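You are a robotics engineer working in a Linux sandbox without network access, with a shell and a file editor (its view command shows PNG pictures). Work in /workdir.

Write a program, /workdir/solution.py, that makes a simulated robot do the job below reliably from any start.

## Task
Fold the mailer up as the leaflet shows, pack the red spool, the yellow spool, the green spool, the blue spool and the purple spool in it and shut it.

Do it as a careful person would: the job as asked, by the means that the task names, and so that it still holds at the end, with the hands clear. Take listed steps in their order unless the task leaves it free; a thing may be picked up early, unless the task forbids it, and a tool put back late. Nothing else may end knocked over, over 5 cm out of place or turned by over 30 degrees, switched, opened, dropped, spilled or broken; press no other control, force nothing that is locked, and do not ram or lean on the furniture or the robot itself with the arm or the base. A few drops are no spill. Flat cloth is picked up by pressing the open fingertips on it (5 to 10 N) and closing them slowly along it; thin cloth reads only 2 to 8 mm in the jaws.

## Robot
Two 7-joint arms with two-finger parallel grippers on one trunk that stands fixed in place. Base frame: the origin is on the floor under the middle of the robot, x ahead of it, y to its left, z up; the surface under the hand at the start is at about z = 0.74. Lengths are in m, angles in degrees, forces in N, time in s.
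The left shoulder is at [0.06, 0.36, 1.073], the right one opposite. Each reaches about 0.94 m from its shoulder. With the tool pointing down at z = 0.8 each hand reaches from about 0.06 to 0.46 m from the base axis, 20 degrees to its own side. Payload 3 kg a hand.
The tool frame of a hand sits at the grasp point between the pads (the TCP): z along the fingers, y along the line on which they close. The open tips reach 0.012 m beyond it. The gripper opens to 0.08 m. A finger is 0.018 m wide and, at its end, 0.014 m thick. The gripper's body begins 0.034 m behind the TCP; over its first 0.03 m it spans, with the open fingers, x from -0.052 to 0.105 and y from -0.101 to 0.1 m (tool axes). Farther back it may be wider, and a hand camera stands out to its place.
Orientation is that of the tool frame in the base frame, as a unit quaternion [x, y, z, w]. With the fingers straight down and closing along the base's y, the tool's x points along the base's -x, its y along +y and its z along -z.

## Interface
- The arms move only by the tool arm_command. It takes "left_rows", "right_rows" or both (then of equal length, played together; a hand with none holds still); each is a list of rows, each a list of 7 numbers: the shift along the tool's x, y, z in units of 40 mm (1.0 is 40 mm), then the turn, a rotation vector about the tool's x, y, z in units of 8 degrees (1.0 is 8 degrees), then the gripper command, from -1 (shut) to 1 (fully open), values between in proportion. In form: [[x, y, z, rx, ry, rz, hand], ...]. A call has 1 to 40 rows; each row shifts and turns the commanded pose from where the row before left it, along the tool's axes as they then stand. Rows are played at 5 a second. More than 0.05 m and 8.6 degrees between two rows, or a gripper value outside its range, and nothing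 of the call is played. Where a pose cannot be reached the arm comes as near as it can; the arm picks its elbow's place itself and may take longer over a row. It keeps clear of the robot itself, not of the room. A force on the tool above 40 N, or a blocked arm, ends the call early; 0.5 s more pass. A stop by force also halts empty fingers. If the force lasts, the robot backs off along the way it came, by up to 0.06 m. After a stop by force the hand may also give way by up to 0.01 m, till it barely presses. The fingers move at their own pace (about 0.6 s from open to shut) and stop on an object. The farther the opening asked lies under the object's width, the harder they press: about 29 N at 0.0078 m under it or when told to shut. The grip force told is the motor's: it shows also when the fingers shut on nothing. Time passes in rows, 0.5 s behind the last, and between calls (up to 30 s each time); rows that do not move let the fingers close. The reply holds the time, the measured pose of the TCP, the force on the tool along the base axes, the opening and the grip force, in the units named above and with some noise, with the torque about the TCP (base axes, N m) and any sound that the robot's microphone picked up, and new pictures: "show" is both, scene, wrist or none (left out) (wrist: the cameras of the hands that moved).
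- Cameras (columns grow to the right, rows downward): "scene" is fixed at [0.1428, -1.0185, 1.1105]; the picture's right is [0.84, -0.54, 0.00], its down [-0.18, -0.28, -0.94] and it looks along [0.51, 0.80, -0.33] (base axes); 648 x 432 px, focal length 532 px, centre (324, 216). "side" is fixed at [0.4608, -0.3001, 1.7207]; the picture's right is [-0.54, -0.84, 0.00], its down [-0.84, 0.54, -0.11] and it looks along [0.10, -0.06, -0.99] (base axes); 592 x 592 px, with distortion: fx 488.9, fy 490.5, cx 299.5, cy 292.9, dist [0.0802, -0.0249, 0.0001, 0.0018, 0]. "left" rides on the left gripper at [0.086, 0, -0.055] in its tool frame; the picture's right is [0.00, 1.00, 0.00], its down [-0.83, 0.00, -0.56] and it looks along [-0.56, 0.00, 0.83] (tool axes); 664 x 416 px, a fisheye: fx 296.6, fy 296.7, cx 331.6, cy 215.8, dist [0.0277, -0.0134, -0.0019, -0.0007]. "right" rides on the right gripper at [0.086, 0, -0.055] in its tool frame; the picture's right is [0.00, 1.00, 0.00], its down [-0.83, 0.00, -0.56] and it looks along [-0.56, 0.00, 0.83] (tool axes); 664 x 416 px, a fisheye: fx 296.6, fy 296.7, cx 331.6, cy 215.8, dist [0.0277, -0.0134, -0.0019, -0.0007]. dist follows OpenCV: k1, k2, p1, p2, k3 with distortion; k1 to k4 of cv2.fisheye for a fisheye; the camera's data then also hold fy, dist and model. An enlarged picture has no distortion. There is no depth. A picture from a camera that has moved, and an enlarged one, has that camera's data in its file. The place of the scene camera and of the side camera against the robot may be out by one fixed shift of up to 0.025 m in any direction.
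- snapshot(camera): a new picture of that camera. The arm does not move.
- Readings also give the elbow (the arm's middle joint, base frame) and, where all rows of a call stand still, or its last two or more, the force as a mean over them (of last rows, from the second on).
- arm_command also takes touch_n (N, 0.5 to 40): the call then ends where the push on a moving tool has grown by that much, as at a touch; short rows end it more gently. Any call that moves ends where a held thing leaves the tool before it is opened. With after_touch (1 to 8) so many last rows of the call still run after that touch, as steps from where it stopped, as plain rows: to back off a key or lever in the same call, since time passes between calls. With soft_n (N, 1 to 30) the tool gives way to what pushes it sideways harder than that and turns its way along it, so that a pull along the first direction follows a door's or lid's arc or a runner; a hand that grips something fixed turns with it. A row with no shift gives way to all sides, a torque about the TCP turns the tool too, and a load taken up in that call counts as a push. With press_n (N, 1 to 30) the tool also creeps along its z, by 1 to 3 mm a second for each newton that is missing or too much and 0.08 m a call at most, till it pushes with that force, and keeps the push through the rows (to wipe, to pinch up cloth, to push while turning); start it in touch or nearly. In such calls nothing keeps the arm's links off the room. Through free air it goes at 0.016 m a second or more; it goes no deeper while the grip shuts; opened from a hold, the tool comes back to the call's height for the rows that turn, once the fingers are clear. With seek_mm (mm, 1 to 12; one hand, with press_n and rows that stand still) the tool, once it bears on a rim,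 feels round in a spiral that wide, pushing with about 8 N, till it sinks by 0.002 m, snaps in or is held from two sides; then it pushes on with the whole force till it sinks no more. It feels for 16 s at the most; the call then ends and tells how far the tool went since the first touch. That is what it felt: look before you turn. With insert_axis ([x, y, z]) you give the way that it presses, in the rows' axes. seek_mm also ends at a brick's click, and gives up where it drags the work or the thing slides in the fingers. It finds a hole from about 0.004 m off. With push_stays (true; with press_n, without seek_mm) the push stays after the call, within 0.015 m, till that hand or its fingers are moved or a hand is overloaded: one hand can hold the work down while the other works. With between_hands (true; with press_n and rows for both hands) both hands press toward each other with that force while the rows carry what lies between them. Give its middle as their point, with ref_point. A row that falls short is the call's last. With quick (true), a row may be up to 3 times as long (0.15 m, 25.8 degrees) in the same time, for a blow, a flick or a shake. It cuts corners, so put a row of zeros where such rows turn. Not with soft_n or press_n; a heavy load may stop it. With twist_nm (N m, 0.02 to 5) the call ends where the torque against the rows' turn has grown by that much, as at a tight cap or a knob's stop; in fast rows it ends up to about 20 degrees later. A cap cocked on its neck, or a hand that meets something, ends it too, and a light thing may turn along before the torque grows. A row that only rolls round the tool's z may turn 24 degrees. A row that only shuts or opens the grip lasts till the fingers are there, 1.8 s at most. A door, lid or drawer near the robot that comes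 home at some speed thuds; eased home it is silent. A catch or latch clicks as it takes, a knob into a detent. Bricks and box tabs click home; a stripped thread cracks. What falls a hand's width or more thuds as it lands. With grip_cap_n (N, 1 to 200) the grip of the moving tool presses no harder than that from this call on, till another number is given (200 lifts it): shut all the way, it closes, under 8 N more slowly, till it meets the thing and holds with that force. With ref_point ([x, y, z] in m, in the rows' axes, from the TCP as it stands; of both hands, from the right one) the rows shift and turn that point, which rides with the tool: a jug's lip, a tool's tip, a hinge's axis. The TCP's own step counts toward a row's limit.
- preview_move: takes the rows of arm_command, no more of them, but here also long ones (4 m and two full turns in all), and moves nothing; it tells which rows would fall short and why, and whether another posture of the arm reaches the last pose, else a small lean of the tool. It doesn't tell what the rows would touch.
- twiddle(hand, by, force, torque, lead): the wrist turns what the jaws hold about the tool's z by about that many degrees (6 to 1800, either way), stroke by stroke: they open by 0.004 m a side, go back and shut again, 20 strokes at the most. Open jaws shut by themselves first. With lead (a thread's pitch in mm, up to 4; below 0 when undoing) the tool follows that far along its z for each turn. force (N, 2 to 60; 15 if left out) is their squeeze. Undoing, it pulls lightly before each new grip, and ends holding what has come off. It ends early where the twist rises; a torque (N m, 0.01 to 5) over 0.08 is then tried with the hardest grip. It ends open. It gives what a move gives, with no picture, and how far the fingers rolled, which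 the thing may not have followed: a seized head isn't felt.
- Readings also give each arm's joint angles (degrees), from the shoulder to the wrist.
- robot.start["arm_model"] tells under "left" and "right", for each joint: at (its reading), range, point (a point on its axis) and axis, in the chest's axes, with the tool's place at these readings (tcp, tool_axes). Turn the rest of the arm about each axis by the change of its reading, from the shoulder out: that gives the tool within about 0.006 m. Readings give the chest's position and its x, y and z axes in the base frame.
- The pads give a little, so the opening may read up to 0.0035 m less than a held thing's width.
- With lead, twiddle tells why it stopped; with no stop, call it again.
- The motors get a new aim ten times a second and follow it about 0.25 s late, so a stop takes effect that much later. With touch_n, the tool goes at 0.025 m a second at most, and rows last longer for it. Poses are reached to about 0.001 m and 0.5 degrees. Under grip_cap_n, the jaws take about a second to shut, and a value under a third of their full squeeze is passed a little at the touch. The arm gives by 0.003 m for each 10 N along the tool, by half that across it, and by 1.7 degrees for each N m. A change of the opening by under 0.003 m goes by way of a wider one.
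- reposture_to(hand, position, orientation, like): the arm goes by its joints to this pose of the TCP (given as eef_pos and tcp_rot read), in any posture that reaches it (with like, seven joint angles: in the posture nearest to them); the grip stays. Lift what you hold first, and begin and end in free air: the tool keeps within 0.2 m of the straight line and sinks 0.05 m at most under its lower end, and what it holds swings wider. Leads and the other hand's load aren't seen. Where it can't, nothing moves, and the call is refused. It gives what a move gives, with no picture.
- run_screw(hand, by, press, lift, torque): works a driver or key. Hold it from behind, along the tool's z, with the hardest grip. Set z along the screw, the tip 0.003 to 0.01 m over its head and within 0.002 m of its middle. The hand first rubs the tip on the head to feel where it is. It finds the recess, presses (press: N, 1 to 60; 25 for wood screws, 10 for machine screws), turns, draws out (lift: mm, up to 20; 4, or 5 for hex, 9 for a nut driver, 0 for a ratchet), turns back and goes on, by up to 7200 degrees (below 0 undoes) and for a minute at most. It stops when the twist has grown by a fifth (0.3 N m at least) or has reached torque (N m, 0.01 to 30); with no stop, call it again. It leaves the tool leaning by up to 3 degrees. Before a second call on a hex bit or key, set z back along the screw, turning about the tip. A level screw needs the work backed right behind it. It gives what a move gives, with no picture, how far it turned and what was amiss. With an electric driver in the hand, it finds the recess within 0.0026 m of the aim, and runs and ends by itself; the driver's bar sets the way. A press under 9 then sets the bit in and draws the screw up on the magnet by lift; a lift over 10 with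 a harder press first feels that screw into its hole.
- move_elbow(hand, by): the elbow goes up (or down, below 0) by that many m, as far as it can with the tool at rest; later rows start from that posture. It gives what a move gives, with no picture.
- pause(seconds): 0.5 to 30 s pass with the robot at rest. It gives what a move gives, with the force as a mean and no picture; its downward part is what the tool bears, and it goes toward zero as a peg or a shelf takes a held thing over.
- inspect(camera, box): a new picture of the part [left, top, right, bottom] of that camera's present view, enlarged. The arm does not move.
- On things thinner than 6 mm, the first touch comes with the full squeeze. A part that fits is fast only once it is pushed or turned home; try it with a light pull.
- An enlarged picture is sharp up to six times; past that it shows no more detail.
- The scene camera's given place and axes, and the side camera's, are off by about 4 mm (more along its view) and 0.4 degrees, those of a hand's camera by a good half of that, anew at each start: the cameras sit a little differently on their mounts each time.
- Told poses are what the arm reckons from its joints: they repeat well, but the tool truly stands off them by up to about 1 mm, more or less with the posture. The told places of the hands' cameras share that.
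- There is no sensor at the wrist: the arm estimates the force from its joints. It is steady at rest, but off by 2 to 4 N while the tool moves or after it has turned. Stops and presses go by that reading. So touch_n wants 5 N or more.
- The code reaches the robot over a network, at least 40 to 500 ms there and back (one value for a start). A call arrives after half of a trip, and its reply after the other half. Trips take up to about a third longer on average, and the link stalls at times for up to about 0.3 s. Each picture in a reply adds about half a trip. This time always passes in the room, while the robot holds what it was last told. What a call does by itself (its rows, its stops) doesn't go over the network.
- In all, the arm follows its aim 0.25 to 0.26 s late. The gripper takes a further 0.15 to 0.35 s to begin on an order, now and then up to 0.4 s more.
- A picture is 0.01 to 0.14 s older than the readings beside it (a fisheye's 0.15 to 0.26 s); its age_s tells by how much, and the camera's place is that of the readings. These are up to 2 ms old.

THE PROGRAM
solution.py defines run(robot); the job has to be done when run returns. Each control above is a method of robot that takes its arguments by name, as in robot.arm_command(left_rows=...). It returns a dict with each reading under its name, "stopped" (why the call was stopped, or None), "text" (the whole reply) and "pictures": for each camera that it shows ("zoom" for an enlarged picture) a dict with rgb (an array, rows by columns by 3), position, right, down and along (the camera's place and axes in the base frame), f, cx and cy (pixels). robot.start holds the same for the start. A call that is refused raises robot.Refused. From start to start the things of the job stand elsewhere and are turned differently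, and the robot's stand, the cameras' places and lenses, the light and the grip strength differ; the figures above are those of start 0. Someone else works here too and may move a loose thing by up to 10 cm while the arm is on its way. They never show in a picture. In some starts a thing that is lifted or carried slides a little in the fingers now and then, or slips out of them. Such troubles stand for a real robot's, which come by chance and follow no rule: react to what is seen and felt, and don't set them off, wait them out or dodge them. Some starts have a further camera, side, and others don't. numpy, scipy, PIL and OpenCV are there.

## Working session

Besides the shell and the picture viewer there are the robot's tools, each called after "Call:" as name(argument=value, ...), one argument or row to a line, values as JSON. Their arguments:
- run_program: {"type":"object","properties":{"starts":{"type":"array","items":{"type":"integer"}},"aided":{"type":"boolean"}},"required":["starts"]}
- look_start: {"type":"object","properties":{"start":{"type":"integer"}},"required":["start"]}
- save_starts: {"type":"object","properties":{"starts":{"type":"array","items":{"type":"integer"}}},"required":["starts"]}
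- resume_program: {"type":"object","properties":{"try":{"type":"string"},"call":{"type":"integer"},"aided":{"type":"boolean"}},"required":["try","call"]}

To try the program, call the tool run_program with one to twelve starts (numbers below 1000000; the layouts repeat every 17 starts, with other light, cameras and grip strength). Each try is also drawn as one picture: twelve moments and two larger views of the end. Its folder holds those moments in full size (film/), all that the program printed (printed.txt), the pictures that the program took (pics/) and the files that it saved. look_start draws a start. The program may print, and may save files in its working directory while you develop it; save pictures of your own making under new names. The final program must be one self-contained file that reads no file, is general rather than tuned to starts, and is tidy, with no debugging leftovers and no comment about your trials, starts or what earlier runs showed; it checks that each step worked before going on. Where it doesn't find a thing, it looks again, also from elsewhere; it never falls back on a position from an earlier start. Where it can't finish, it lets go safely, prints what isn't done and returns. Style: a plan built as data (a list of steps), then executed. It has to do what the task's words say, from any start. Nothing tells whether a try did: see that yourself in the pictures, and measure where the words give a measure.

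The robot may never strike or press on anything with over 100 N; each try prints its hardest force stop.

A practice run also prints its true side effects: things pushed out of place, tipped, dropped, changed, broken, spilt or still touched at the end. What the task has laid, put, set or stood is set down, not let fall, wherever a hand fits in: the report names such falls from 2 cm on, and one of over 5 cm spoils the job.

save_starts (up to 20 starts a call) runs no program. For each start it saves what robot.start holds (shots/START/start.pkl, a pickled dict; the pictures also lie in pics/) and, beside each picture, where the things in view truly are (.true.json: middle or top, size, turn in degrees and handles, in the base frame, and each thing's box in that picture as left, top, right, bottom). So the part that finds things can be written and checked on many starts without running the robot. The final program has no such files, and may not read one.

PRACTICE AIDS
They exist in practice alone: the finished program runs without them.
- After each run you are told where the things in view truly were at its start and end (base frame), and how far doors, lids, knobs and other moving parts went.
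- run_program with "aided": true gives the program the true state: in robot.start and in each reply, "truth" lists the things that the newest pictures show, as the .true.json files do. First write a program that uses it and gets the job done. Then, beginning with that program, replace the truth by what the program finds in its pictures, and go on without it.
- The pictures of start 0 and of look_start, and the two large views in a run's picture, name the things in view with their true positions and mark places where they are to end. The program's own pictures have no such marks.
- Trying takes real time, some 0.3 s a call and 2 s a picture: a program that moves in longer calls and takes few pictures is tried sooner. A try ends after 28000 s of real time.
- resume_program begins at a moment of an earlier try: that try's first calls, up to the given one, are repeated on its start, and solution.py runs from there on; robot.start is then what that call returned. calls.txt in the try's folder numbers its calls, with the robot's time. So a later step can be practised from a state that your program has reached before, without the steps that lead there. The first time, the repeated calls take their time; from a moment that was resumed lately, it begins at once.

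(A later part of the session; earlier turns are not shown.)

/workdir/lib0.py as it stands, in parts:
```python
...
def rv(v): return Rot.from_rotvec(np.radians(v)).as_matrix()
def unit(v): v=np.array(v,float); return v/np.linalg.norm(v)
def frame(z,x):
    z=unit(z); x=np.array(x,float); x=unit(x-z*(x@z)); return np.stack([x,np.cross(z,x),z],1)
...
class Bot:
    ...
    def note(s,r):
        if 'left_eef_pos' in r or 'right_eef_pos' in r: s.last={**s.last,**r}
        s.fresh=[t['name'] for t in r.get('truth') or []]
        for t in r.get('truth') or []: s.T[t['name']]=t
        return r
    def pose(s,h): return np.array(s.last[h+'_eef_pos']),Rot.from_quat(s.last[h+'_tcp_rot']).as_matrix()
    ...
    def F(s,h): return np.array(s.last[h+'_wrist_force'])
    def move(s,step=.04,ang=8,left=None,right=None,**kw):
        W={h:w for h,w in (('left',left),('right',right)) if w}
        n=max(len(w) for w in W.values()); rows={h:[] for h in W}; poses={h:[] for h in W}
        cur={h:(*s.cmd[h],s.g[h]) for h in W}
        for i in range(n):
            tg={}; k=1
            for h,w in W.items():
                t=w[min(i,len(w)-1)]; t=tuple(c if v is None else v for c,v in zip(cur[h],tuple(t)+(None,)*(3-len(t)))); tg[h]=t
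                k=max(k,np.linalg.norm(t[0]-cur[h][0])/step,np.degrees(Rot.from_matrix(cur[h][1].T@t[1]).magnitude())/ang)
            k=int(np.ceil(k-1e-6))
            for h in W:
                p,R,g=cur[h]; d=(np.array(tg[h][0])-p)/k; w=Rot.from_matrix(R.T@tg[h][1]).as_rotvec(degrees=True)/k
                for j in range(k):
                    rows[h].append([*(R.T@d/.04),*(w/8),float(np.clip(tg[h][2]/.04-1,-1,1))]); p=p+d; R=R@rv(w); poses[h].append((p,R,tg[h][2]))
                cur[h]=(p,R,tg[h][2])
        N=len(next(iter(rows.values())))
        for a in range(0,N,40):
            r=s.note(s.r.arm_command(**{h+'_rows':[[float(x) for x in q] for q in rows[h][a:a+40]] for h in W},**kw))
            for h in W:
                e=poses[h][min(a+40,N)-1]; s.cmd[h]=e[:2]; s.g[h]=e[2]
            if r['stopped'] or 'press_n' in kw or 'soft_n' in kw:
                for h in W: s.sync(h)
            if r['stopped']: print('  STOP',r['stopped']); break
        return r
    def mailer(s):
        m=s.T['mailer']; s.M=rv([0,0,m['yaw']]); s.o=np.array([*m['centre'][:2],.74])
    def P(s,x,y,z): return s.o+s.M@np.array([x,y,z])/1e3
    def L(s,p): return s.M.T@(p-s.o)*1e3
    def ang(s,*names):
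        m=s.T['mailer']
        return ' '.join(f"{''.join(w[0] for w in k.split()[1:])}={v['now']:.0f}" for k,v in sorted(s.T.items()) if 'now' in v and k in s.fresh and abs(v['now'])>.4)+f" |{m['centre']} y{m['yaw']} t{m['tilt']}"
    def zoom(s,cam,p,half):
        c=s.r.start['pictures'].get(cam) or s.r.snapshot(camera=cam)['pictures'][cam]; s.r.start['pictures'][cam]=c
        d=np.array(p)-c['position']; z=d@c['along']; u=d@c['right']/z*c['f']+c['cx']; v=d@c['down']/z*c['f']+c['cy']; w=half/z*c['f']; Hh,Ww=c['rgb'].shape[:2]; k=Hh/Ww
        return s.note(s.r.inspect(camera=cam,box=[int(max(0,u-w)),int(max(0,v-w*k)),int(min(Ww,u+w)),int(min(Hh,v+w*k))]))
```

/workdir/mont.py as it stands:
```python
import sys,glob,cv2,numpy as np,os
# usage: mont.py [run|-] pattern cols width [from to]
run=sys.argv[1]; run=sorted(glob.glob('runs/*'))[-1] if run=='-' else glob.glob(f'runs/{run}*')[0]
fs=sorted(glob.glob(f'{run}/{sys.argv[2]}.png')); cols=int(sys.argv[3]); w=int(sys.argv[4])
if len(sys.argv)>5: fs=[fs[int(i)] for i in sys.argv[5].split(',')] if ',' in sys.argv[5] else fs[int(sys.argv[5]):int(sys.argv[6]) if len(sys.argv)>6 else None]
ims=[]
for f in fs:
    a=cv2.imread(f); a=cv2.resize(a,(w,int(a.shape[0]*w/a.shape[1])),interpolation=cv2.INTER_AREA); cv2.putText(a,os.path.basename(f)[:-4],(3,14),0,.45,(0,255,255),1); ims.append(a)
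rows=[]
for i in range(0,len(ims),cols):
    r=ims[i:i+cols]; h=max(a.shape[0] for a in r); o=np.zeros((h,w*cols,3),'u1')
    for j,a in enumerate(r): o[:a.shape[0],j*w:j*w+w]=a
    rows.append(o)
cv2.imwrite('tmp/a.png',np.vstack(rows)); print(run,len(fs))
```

View /workdir/tmp/a.png

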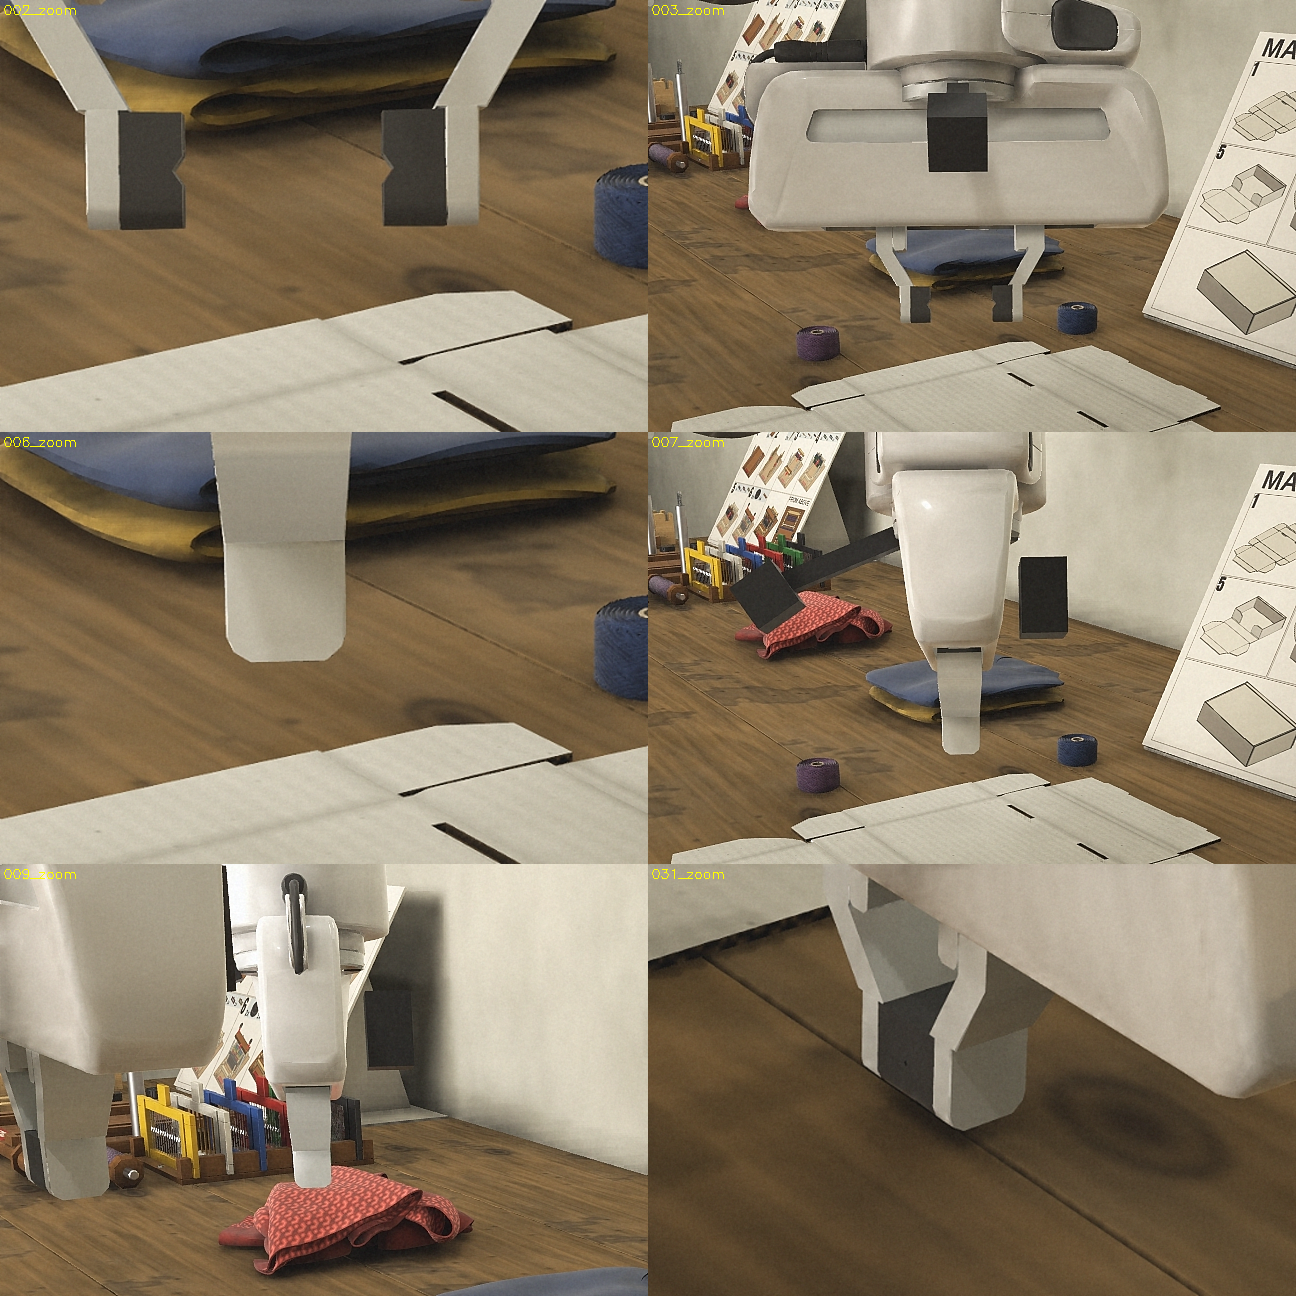

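```bash
cd /workdir
cat > e2.py <<'E'
def run(robot):
    b=Bot(robot); b.mailer(); P=b.P; M=b.M
    hp=P(40,20,17); d=unit([*(hp[:2]-[.06,.36]),0]); RL=frame(d*np.sin(.35)+[0,0,-np.cos(.35)],-d)
    RA=frame([0,0,-1],M@[-1,0,0])
    b.move(left=[(hp+[0,0,.1],RL,0),(hp+[0,0,.008],)],right=[(P(-160,0,150),RA,0),(P(-160,0,40),)])
    b.move(left=[(hp-[0,0,.01],)],step=.003,touch_n=5)
    b.move(left=[(b.cmd['left'][0]-[0,0,.006],)]); print('hold',b.F('left'),b.L(b.pose('left')[0]),b.ang())
    def trial(name,R,g,c,dl,top=25):
        c=np.array(c)/1e3
        W=lambda x,z:(P(-x,0,z)-R@c,R,g)
        b.move(right=[W(143,30),W(143,3)]); b.move(right=[W(143,0),W(136.5-dl,0)],step=.003); 
        s=f"{name} F{M.T@b.F('right')} at {b.L(b.pose('right')[0]+R@c).round(1)}"
        for A in ([2,4,7,10],[15,20,25]):
            b.move(right=[W(91.5+(45-dl)*np.cos(np.radians(a)),(45-dl)*np.sin(np.radians(a))) for a in A]); s+=' ; '+b.ang().split('|')[0]
        b.move(right=[W(145,20)]); print(s,'; rel',b.ang())
        if b.T['mailer left side']['now']>1:
            b.move(right=[W(145,30),W(122,30),W(122,2),W(122,30)],step=.015); print('  flat',b.ang())
    trial('A0',RA,0,[-9,0,12],1.5)
    RB=frame([0,0,-1],M@[0,1,0])
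    trial('C',RB,0,[0,14.5,12],1.5)
    RB2=RB@rv([-4,0,0]); print(RB2@[0,1,0])
    trial('B',RB2,.07,[0,-35,12],1.5)
    trial('B.7',RB2,.07,[0,-35,12],.7)
E
cat lib0.py e2.py > solution.py
```

```text
(no output)
```

Call:
run_program(
  starts=[0],
  aided=true,
)

```text
start 0: the program ran to its end; ended at 34 s after 24 calls; force stops 0; side effects: sample box is still touched; picture: runs/004_start0/film.png
truly, at the start (base frame, m): mailer middle [0.587, -0.308, 0.742], turned 90.0 degrees; red spool middle [0.438, -0.545, 0.751], turned -1.0 degrees; mailer inside top [0.585, -0.308, 0.743], turned 90.0 degrees; yellow spool middle [0.402, -0.618, 0.751], turned 131.0 degrees; green spool middle [0.74, -0.508, 0.751], turned 144.0 degrees; blue spool middle [0.769, -0.17, 0.751], turned -123.0 degrees; purple spool middle [0.532, -0.1, 0.751], turned 152.0 degrees; mailer left lid wing middle [0.411, -0.413, 0.741], turned to 0.0 degrees (shut 90.0, open 0.0); mailer left back ear middle [0.499, -0.423, 0.742], turned to 0.0 degrees (shut 90.0, open 0.0); mailer lid middle [0.414, -0.309, 0.741], turned to 0.0 degrees (shut 90.0, open 0.0); mailer lid flap middle [0.334, -0.31, 0.741], turned to -0.0 degrees (shut 90.0, open 0.0); mailer right back ear middle [0.498, -0.195, 0.742], turned to 0.0 degrees (shut 90.0, open 0.0); mailer right lid wing middle [0.41, -0.205, 0.741], turned to 0.0 degrees (shut 90.0, open 0.0); mailer back wall middle [0.498, -0.309, 0.742], turned to -0.0 degrees (shut 90.0, open 0.0); mailer right side middle [0.586, -0.194, 0.742], turned to -0.0 degrees (shut 90.0, open 0.0); mailer left side middle [0.588, -0.422, 0.742], turned to -0.0 degrees (shut 90.0, open 0.0)
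truly, at the end (base frame, m): mailer middle [0.588, -0.308, 0.741], turned 91.0 degrees; red spool middle [0.438, -0.545, 0.751], turned -1.0 degrees; mailer inside top [0.587, -0.308, 0.743], turned 91.0 degrees; yellow spool middle [0.402, -0.618, 0.751], turned 131.0 degrees; green spool middle [0.74, -0.508, 0.751], turned 144.0 degrees; blue spool middle [0.769, -0.17, 0.751], turned -123.0 degrees; purple spool middle [0.532, -0.1, 0.751], turned 152.0 degrees; mailer left side middle [0.589, -0.423, 0.742], turned to 0.0 degrees (shut 90.0, open 0.0); mailer right side middle [0.587, -0.194, 0.742], turned to 1.3 degrees (shut 90.0, open 0.0); mailer back wall middle [0.499, -0.309, 0.742], turned to 0.2 degrees (shut 90.0, open 0.0); mailer left back ear middle [0.501, -0.423, 0.741], turned to 0.0 degrees (shut 90.0, open 0.0); mailer left front ear middle [0.681, -0.422, 0.742], turned to -0.0 degrees (shut 90.0, open 0.0); mailer right back ear middle [0.498, -0.195, 0.742], turned to 0.1 degrees (shut 90.0, open 0.0); mailer front wall middle [0.678, -0.308, 0.742], turned to -0.0 degrees (shut 90.0, open 0.0); mailer right front ear middle [0.679, -0.194, 0.742], turned to 0.0 degrees (shut 90.0, open 0.0); mailer wall top middle [0.703, -0.307, 0.742], turned to -0.0 degrees (shut 90.0, open 0.0)
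truly, parts that move: mailer left lid wing turns from 90 (shut) to 0 (open) degrees: 0 at the start, 0 to 0 on the way, 0 at the end; mailer left back ear turns from 90 (shut) to 0 (open) degrees: 0 at the start, 0 to 0 on the way, 0 at the end; mailer lid turns from 90 (shut) to 0 (open) degrees: 0 at the start, 0 to 0 on the way, 0 at the end; mailer lid flap turns from 90 (shut) to 0 (open) degrees: -0 at the start, -0 to -0 on the way, -0 at the end; mailer right back ear turns from 90 (shut) to 0 (open) degrees: 0 at the start, 0 to 0.1 on the way, 0.1 at the end; mailer right lid wing turns from 90 (shut) to 0 (open) degrees: 0 at the start, 0 to 0 on the way, 0 at the end; mailer back wall turns from 90 (shut) to 0 (open) degrees: -0 at the start, -0 to 0.4 on the way, 0.2 at the end; mailer right side turns from 90 (shut) to 0 (open) degrees: -0 at the start, -0 to 1.4 on the way, 1.3 at the end
  STOP stopped in row 5 (left hand): the force on the tool changed by as much as was asked; the commanded pose now lies on the row's line, as far along as the tool got
hold [-1.2  0.9  9.2] [39.1 19.4 17.4]  |[0.587, -0.309, 0.741] y90.0 t0
A0 F[-5.4  3.9  0.9] at [-136.9    0.1    0.5] ; ls=7  ;   ; rel  |[0.587, -0.309, 0.741] y90.0 t0
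C F[-3.9  2.3 -0.3] at [-136.     0.4    0.3] ; ls=8  ; ls=14 rs=1  ; rel rs=1 |[0.588, -0.309, 0.741] y91.0 t0
[0.     0.9976 0.0698]
B F[-4.   1.9  2.7] at [-137.2   -0.     0.6] ; ls=1 rs=1  ; ls=1 rs=1  ; rel ls=1 rs=1 |[0.588, -0.309, 0.741] y91.0 t0
  flat ls=1 rs=1 |[0.588, -0.308, 0.741] y91.0 t0
B.7 F[-1.6  3.   4.1] at [-136.8    0.3    0.4] ; ls=8 rs=1  ; rs=1  ; rel rs=1 |[0.588, -0.308, 0.741] y91.0 t0
```

```bash
cd /workdir; python3 mont.py - 'film/*' 3 430
```

```text
runs/004_start0 12
```

View /workdir/tmp/a.png

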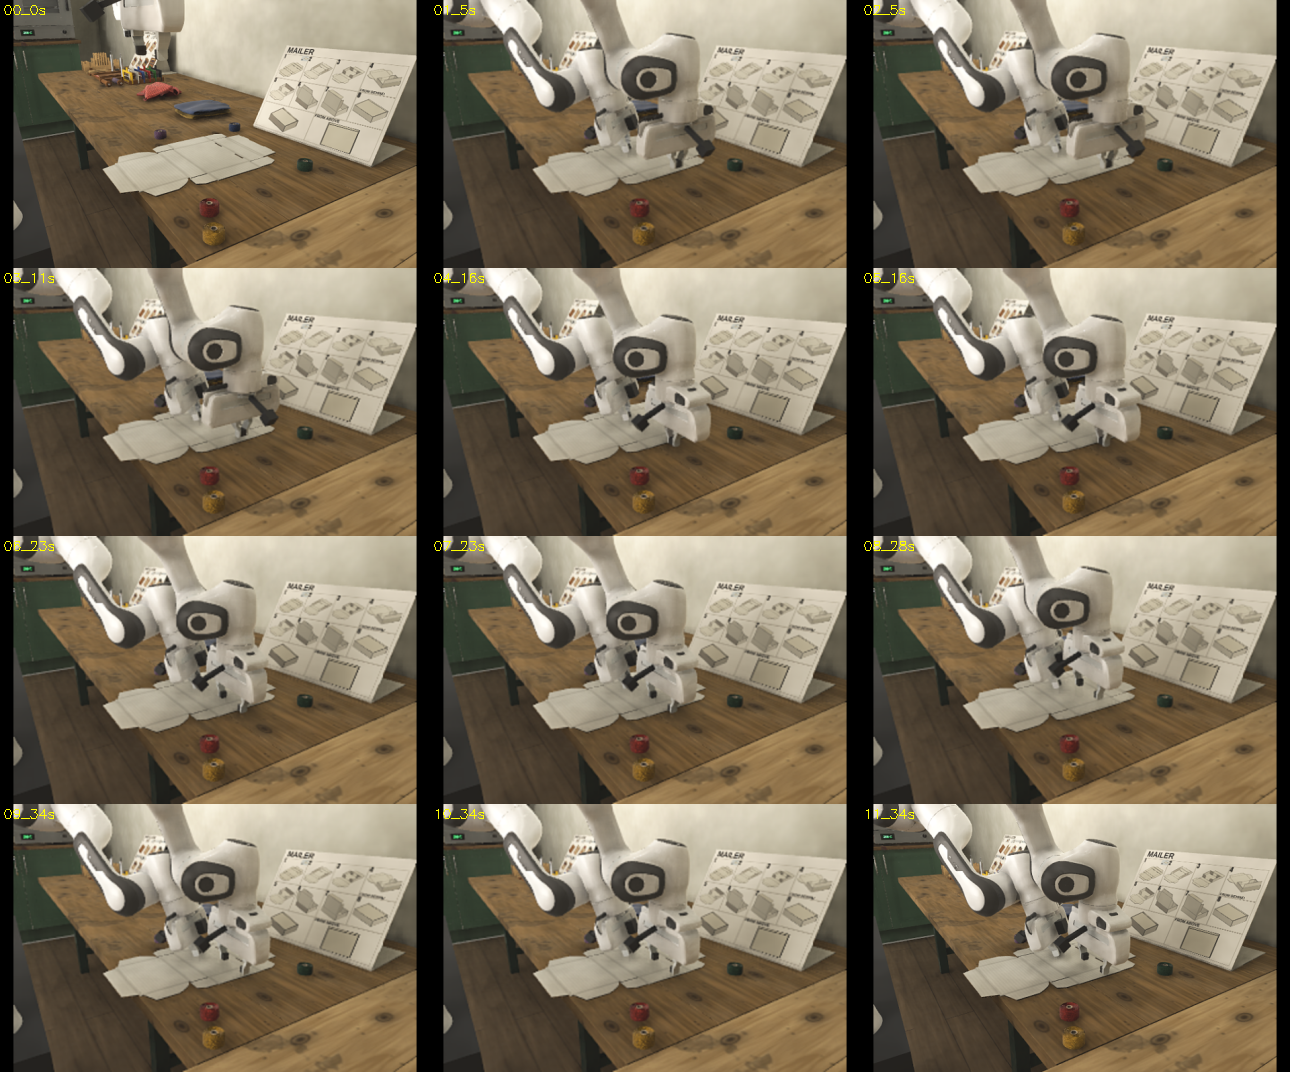

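```bash
cd /workdir; sed -i "s/print('  STOP',r\['stopped'\]); break/(None if 'touch_n' in kw else print('  STOP',r['stopped'][:150])); break/" lib0.py; cat > e2.py <<'E'
def run(robot):
    b=Bot(robot); b.mailer(); P=b.P; M=b.M
    hp=P(50,20,17); d=unit([*(hp[:2]-[.06,.36]),0]); RL=frame(d*np.sin(.35)+[0,0,-np.cos(.35)],-d)
    RA=frame([0,0,-1],M@[-1,0,0])
    b.move(left=[(hp+[0,0,.1],RL,0),(hp+[0,0,.008],)],right=[(P(-160,0,150),RA,0),(P(-160,0,40),)])
    b.move(left=[(hp-[0,0,.008],)],step=.004); print('hold',b.F('left'),b.L(b.pose('left')[0]),b.ang())
    R=RA; c=np.array([-9,0,12])/1e3
    W=lambda x,z,y=0:(P(-x,y,z)-R@c,R,0)
    cs=lambda a:np.cos(np.radians(a)); sn=lambda a:np.sin(np.radians(a))
    st=lambda:f"{b.ang()} F{(M.T@b.F('right')).round(1)} at {b.L(b.pose('right')[0]+R@c).round(1)}"
    dl=3.5
    b.move(right=[W(143,3)]); b.move(right=[W(143,0),W(136.5-dl,0)],step=.003); print(st())
    for A in ([2,4,7,10],[15,20,25],[30,35,40,45]):
        b.move(right=[W(91.5+(45-dl)*cs(a),(45-dl)*sn(a)) for a in A]); print(A[-1],st())
    b.move(right=[W(140,3)],step=.01); print('rel',st())
    def at(a):
        if a<=90: return W(91.5+45*cs(a)+1.4*sn(a),max(1,45*sn(a)-9))
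        return W(91.5+36*cs(a)+1.4*sn(a)+1,36*sn(a))
    a0=b.T['mailer left side']['now']
    if a0<10:
        b.move(right=[W(143,0),W(136.5-dl,0)]+[W(91.5+(45-dl)*cs(a),(45-dl)*sn(a)) for a in range(3,45,5)],step=.005); a0=45
    for top in (70,90,110,130):
        b.move(right=[at(a) for a in np.linspace(a0,top,8)]); print(top,st())
        b.move(right=[at(a) for a in np.linspace(top,max(10,top-80),6)]); print(' rel',st()); a0=b.T['mailer left side']['now']
    b.note(robot.pause(seconds=4)); print('wait',b.ang())
    b.zoom('scene',P(-80,0,20),.15)
E
cat lib0.py e2.py > solution.py
```

```text
(no output)
```

Call:
run_program(
  starts=[0],
  aided=true,
)

```text
start 0: the program ran to its end; ended at 36 s after 19 calls; force stops 0; side effects: sample box is still touched; picture: runs/005_start0/film.png
truly, at the start (base frame, m): mailer middle [0.587, -0.308, 0.742], turned 90.0 degrees; red spool middle [0.438, -0.545, 0.751], turned -1.0 degrees; mailer inside top [0.585, -0.308, 0.743], turned 90.0 degrees; yellow spool middle [0.402, -0.618, 0.751], turned 131.0 degrees; green spool middle [0.74, -0.508, 0.751], turned 144.0 degrees; blue spool middle [0.769, -0.17, 0.751], turned -123.0 degrees; purple spool middle [0.532, -0.1, 0.751], turned 152.0 degrees; mailer left lid wing middle [0.411, -0.413, 0.741], turned to 0.0 degrees (shut 90.0, open 0.0); mailer left back ear middle [0.499, -0.423, 0.742], turned to 0.0 degrees (shut 90.0, open 0.0); mailer lid middle [0.414, -0.309, 0.741], turned to 0.0 degrees (shut 90.0, open 0.0); mailer lid flap middle [0.334, -0.31, 0.741], turned to -0.0 degrees (shut 90.0, open 0.0); mailer right back ear middle [0.498, -0.195, 0.742], turned to 0.0 degrees (shut 90.0, open 0.0); mailer right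 lid wing middle [0.41, -0.205, 0.741], turned to 0.0 degrees (shut 90.0, open 0.0); mailer back wall middle [0.498, -0.309, 0.742], turned to -0.0 degrees (shut 90.0, open 0.0); mailer right side middle [0.586, -0.194, 0.742], turned to -0.0 degrees (shut 90.0, open 0.0); mailer left side middle [0.588, -0.422, 0.742], turned to -0.0 degrees (shut 90.0, open 0.0)
truly, at the end (base frame, m): mailer middle [0.588, -0.308, 0.741], turned 90.0 degrees; red spool middle [0.438, -0.545, 0.751], turned -1.0 degrees; mailer inside top [0.586, -0.308, 0.743], turned 90.0 degrees; yellow spool middle [0.402, -0.618, 0.751], turned 131.0 degrees; green spool middle [0.74, -0.508, 0.751], turned 144.0 degrees; blue spool middle [0.769, -0.17, 0.751], turned -123.0 degrees; purple spool middle [0.532, -0.1, 0.751], turned 152.0 degrees; mailer left side middle [0.589, -0.409, 0.762], turned to 65.4 degrees (shut 90.0, open 0.0); mailer right side middle [0.587, -0.194, 0.742], turned to 0.1 degrees (shut 90.0, open 0.0); mailer back wall middle [0.499, -0.309, 0.741], turned to 0.1 degrees (shut 90.0, open 0.0); mailer left back ear middle [0.5, -0.41, 0.762], turned to 0.0 degrees (shut 90.0, open 0.0); mailer right back ear middle [0.498, -0.195, 0.742], turned to 0.1 degrees (shut 90.0, open 0.0); mailer left front ear middle [0.68, -0.409, 0.762], turned to 0.0 degrees (shut 90.0, open 0.0); mailer front wall middle [0.677, -0.308, 0.742], turned to 0.0 degrees (shut 90.0, open 0.0); mailer right front ear middle [0.679, -0.194, 0.742], turned to 0.0 degrees (shut 90.0, open 0.0); mailer wall top middle [0.703, -0.308, 0.742], turned to 0.0 degrees (shut 90.0, open 0.0)
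truly, parts that move: mailer left lid wing turns from 90 (shut) to 0 (open) degrees: 0 at the start, 0 to 0 on the way, 0 at the end; mailer left back ear turns from 90 (shut) to 0 (open) degrees: 0 at the start, 0 to 0 on the way, 0 at the end; mailer lid turns from 90 (shut) to 0 (open) degrees: 0 at the start, 0 to 0 on the way, 0 at the end; mailer lid flap turns from 90 (shut) to 0 (open) degrees: -0 at the start, -0 to -0 on the way, -0 at the end; mailer right back ear turns from 90 (shut) to 0 (open) degrees: 0 at the start, 0 to 0.1 on the way, 0.1 at the end; mailer right lid wing turns from 90 (shut) to 0 (open) degrees: 0 at the start, 0 to 0 on the way, 0 at the end; mailer back wall turns from 90 (shut) to 0 (open) degrees: -0 at the start, -0 to 0.1 on the way, 0.1 at the end; mailer right side turns from 90 (shut) to 0 (open) degrees: -0 at the start, -0 to 0.1 on the way, 0.1 at the end
hold [ 0.5  2.9 11.9] [49.4 19.2 17.3]  |[0.587, -0.309, 0.741] y90.0 t0
 |[0.587, -0.309, 0.741] y90.0 t0 F[-6.9  3.   0.6] at [-137.3   -0.2    1. ]
10 ls=8 |[0.587, -0.309, 0.741] y90.0 t0 F[-9.   3.  -1.3] at [-136.5   -0.1    7.3]
25 ls=20 |[0.588, -0.308, 0.741] y90.0 t0 F[-11.3   2.2   0.6] at [-133.2   -0.2   17.8]
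45 ls=3 |[0.588, -0.308, 0.741] y90.0 t0 F[0.7 5.2 0.1] at [-120.8   -0.1   29.6]
rel ls=3 |[0.588, -0.308, 0.741] y90.0 t0 F[0.3 4.2 0.7] at [-140.1   -0.4    3.7]
70 ls=66 |[0.588, -0.308, 0.741] y90.0 t0 F[-5.1  4.5  4.7] at [-110.9   -0.7   36. ]
 rel ls=31 |[0.588, -0.308, 0.741] y90.0 t0 F[-0.3  4.2  0.5] at [-136.2   -0.4    1.7]
90 ls=89 |[0.588, -0.308, 0.741] y90.0 t0 F[-3.3  4.4  3.9] at [-93.8   0.3  37.6]
 rel ls=43 |[0.588, -0.308, 0.741] y90.0 t0 F[0.6 3.9 0.4] at [-135.9   -0.1    2. ]
110 ls=108 |[0.588, -0.308, 0.741] y90.0 t0 F[-3.5  6.1  1.6] at [-82.6  -0.1  35.3]
 rel ls=53 |[0.588, -0.308, 0.741] y90.0 t0 F[0.4 5.2 0. ] at [-131.4   -0.2   14.1]
130 ls=130 |[0.588, -0.308, 0.741] y90.0 t0 F[-2.9  4.9  2.3] at [-71.   -0.1  28.7]
 rel ls=65 |[0.588, -0.308, 0.741] y90.0 t0 F[ 0.7  6.4 -0.8] at [-121.4   -0.1   25.8]
wait ls=65 |[0.588, -0.308, 0.741] y90.0 t0
```

```bash
cd /workdir; cat > e3.py <<'E'
def run(robot):
    b=Bot(robot); b.mailer(); P=b.P; M=b.M; b.g['right']=0
    R=frame([0,0,-1],M@[-1,0,0]); c=np.array([-9,0,12])/1e3
    W=lambda x,z,y=0:(P(-x,y,z)-R@c,R,0)
    cs=lambda a:np.cos(np.radians(a)); sn=lambda a:np.sin(np.radians(a))
    st=lambda:f"{b.T['mailer left side']['now']} t{b.T['mailer']['tilt']} F{(M.T@b.F('right')).round(1)} at {b.L(b.pose('right')[0]+R@c).round(1)}"
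    def at(a):
        if a<=90: return W(91.5+45*cs(a)+1.4*sn(a),max(1,45*sn(a)-9))
        return W(91.5+33*cs(a)+1.4*sn(a),33*sn(a)+1.4-1.4*cs(a))
    a0=65
    for top,wait in ((128,0),(128,8),(150,0),(165,0),(185,0)):
        b.move(right=[at(a) for a in np.linspace(a0,top,8)]); print(top,st())
        if wait: b.note(robot.pause(seconds=wait)); print('wait',st())
        if top==185: b.zoom('scene',P(-80,0,20),.15)
        b.move(right=[at(a) for a in np.linspace(top,55,8)]); print(' rel',st()); a0=b.T['mailer left side']['now']
    b.note(robot.pause(seconds=8)); print('wait',st())
E
cat lib0.py e3.py > solution.py; tail -3 runs/005*/calls.txt
```

```text
17 31.7 s arm_command
18 36.3 s pause
19 36.4 s inspect
```

Call:
resume_program(
  try="005_start0",
  call=17,
  aided=true,
)

```text
start 0: the program ran to its end; ended at 70 s after 14 calls; force stops 2, the hardest at 48 N; side effects: sample box is still touched; sample box left side is still touched; picture: runs/006_start0/film.png
truly, at the start (base frame, m): mailer middle [0.587, -0.308, 0.742], turned 90.0 degrees; red spool middle [0.438, -0.545, 0.751], turned -1.0 degrees; mailer inside top [0.585, -0.308, 0.743], turned 90.0 degrees; yellow spool middle [0.402, -0.618, 0.751], turned 131.0 degrees; green spool middle [0.74, -0.508, 0.751], turned 144.0 degrees; blue spool middle [0.769, -0.17, 0.751], turned -123.0 degrees; purple spool middle [0.532, -0.1, 0.751], turned 152.0 degrees; mailer left lid wing middle [0.411, -0.413, 0.741], turned to 0.0 degrees (shut 90.0, open 0.0); mailer left back ear middle [0.499, -0.423, 0.742], turned to 0.0 degrees (shut 90.0, open 0.0); mailer lid middle [0.414, -0.309, 0.741], turned to 0.0 degrees (shut 90.0, open 0.0); mailer lid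 flap middle [0.334, -0.31, 0.741], turned to -0.0 degrees (shut 90.0, open 0.0); mailer right back ear middle [0.498, -0.195, 0.742], turned to 0.0 degrees (shut 90.0, open 0.0); mailer right lid wing middle [0.41, -0.205, 0.741], turned to 0.0 degrees (shut 90.0, open 0.0); mailer back wall middle [0.498, -0.309, 0.742], turned to -0.0 degrees (shut 90.0, open 0.0); mailer right side middle [0.586, -0.194, 0.742], turned to -0.0 degrees (shut 90.0, open 0.0); mailer left side middle [0.588, -0.422, 0.742], turned to -0.0 degrees (shut 90.0, open 0.0)
truly, at the end (base frame, m): mailer middle [0.59, -0.305, 0.741], turned 91.0 degrees; red spool middle [0.438, -0.545, 0.751], turned -1.0 degrees; mailer inside top [0.589, -0.305, 0.743], turned 91.0 degrees; yellow spool middle [0.402, -0.618, 0.751], turned 131.0 degrees; green spool middle [0.74, -0.508, 0.751], turned 144.0 degrees; blue spool middle [0.769, -0.17, 0.751], turned -123.0 degrees; purple spool middle [0.532, -0.1, 0.751], turned 152.0 degrees; mailer left side middle [0.592, -0.377, 0.754], turned to 146.2 degrees (shut 90.0, open 0.0); mailer right side middle [0.589, -0.19, 0.742], turned to 0.1 degrees (shut 90.0, open 0.0); mailer back wall middle [0.501, -0.306, 0.741], turned to 0.1 degrees (shut 90.0, open 0.0); mailer left back ear middle [0.506, -0.386, 0.765], turned to -30.3 degrees (shut 90.0, open 0.0); mailer left front ear middle [0.68, -0.384, 0.766], turned to -30.2 degrees (shut 90.0, open 0.0); mailer right back ear middle [0.5, -0.192, 0.742], turned to 0.2 degrees (shut 90.0, open 0.0); mailer front wall middle [0.68, -0.303, 0.742], turned to 0.2 degrees (shut 90.0, open 0.0); mailer right front ear middle [0.68, -0.189, 0.742], turned to 0.1 degrees (shut 90.0, open 0.0);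 mailer wall top middle [0.706, -0.303, 0.742], turned to -0.0 degrees (shut 90.0, open 0.0)
truly, parts that move: mailer left lid wing turns from 90 (shut) to 0 (open) degrees: 0 at the start, 0 to 0 on the way, 0 at the end; mailer left back ear turns from 90 (shut) to 0 (open) degrees: 0 at the start, -30.5 to 0 on the way, -30.3 at the end; mailer lid turns from 90 (shut) to 0 (open) degrees: 0 at the start, 0 to 0 on the way, 0 at the end; mailer lid flap turns from 90 (shut) to 0 (open) degrees: -0 at the start, -0 to -0 on the way, -0 at the end; mailer right back ear turns from 90 (shut) to 0 (open) degrees: 0 at the start, 0 to 0.2 on the way, 0.2 at the end; mailer right lid wing turns from 90 (shut) to 0 (open) degrees: 0 at the start, 0 to 0 on the way, 0 at the end; mailer back wall turns from 90 (shut) to 0 (open) degrees: -0 at the start, -0 to 0.1 on the way, 0.1 at the end; mailer right side turns from 90 (shut) to 0 (open) degrees: -0 at the start, -0 to 0.1 on the way, 0.1 at the end
128 126.6 t0 F[-3.   6.7  1.3] at [-73.2  -0.3  29.1]
 rel 67.6 t0 F[1.1 4.5 1.3] at [-118.7    0.4   27.9]
128 127.0 t0 F[-1.3  4.9  2. ] at [-73.1  -0.3  28.8]
wait 127.1 t0 F[-1.7  5.6  2.1] at [-73.1  -0.2  28.6]
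 rel 74.0 t0 F[0.4 4.9 0.4] at [-118.5    0.1   28.4]
150 140.3 t0 F[-9.3  8.6 10.5] at [-67.2  -0.4  23.5]
 rel 77.6 t0 F[ 2.4  5.7 -0.4] at [-118.8    0.3   27.4]
165 145.7 t0 F[-10.4  11.7  21.5] at [-64.8  -0.6  21.2]
 rel 81.2 t0 F[0.2 2.9 0.9] at [-118.8   -0.2   28.4]
  STOP stopped in row 8 (right hand): the force on the tool passed its limit at 48 N (the readings are from after the stop); the commanded pose is now the me
185 144.6 t0 F[-3.4  5.8 11. ] at [-63.8  -2.   21.7]
  STOP stopped in row 3 (right hand): the force on the tool passed its limit at 40 N (the readings are from after the stop); the commanded pose is now the me
 rel 146.3 t0 F[-0.6  7.   6.6] at [-62.5  -2.4  20.1]
wait 146.2 t0 F[-0.5  7.9  6.4] at [-62.5  -2.6  20.1]
```

```bash
cd /workdir
for g in egl osmesa; do MUJOCO_GL=$g timeout 60 python3 -c "
import mujoco
m=mujoco.MjModel.from_xml_string('<mujoco><worldbody><geom size=\".1\"/></worldbody></mujoco>');d=mujoco.MjData(m)
r=mujoco.Renderer(m,100,100);mujoco.mj_forward(m,d);r.update_scene(d);print('$g',r.render().shape)" 2>&1 | tail -1; done
```

```text
AttributeError: 'NoneType' object has no attribute 'eglQueryString'
AttributeError: 'NoneType' object has no attribute 'glGetError'
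```

Call:
save_starts(
  starts=[17,18,27,1000,54321,999999],
)

```text
shots/17: start.pkl, pics/000_scene.true.json, pics/000_right.true.json, pics/000_left.true.json, pics/000_side.true.json
shots/18: start.pkl, pics/000_scene.true.json, pics/000_right.true.json, pics/000_left.true.json, pics/000_side.true.json
shots/27: start.pkl, pics/000_scene.true.json, pics/000_right.true.json, pics/000_left.true.json, pics/000_side.true.json
shots/1000: start.pkl, pics/000_scene.true.json, pics/000_right.true.json, pics/000_left.true.json, pics/000_side.true.json
shots/54321: start.pkl, pics/000_scene.true.json, pics/000_right.true.json, pics/000_left.true.json, pics/000_side.true.json
shots/999999: start.pkl, pics/000_scene.true.json, pics/000_right.true.json, pics/000_left.true.json, pics/000_side.true.json
```

```bash
cd /workdir; python3 -c "
import pickle,json,glob
for s in [17, 18, 27, 1000, 54321, 999999]:
    d=pickle.load(open(f'shots/{s}/start.pkl','rb'))
    T={}
    for f in glob.glob(f'shots/{s}/pics/*.true.json'):
        for t in json.load(open(f))['things']: T[t['name']]=t
    m=T['mailer']
    print(s,s%17,m['centre'],m['yaw'],T['red spool']['centre'],list(d['pictures']),d['left_eef_pos'],d['pictures']['left']['f'],d['pictures']['left']['rgb'].shape)
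"
```

```text
17 0 [0.587, -0.308, 0.742] 90.0 [0.438, -0.545, 0.751] ['scene', 'right', 'left', 'side'] [0.6212, -0.0017, 0.9983] 296.6 (416, 664, 3)
18 1 [0.451, -0.36, 0.741] -119.0 [0.606, -0.561, 0.753] ['scene', 'right', 'left', 'side'] [0.4065, -0.0579, 1.0655] 296.6 (416, 664, 3)
27 10 [0.647, -0.359, 0.741] -117.0 [0.789, -0.521, 0.754] ['scene', 'right', 'left', 'side'] [0.4809, -0.0624, 0.9847] 296.6 (416, 664, 3)
1000 14 [0.518, -0.468, 0.741] -58.0 [0.35, -0.667, 0.751] ['scene', 'right', 'left', 'side'] [0.5916, -0.003, 1.0129] 296.6 (416, 664, 3)
54321 6 [0.49, -0.44, 0.741] -89.0 [0.494, -0.636, 0.751] ['scene', 'right', 'left', 'side'] [0.4785, -0.0792, 1.0445] 296.6 (416, 664, 3)
999999 8 [0.534, -0.403, 0.742] -85.0 [0.391, -0.581, 0.751] ['scene', 'right', 'left', 'side'] [0.5972, -0.0257, 1.0215] 296.6 (416, 664, 3)
```

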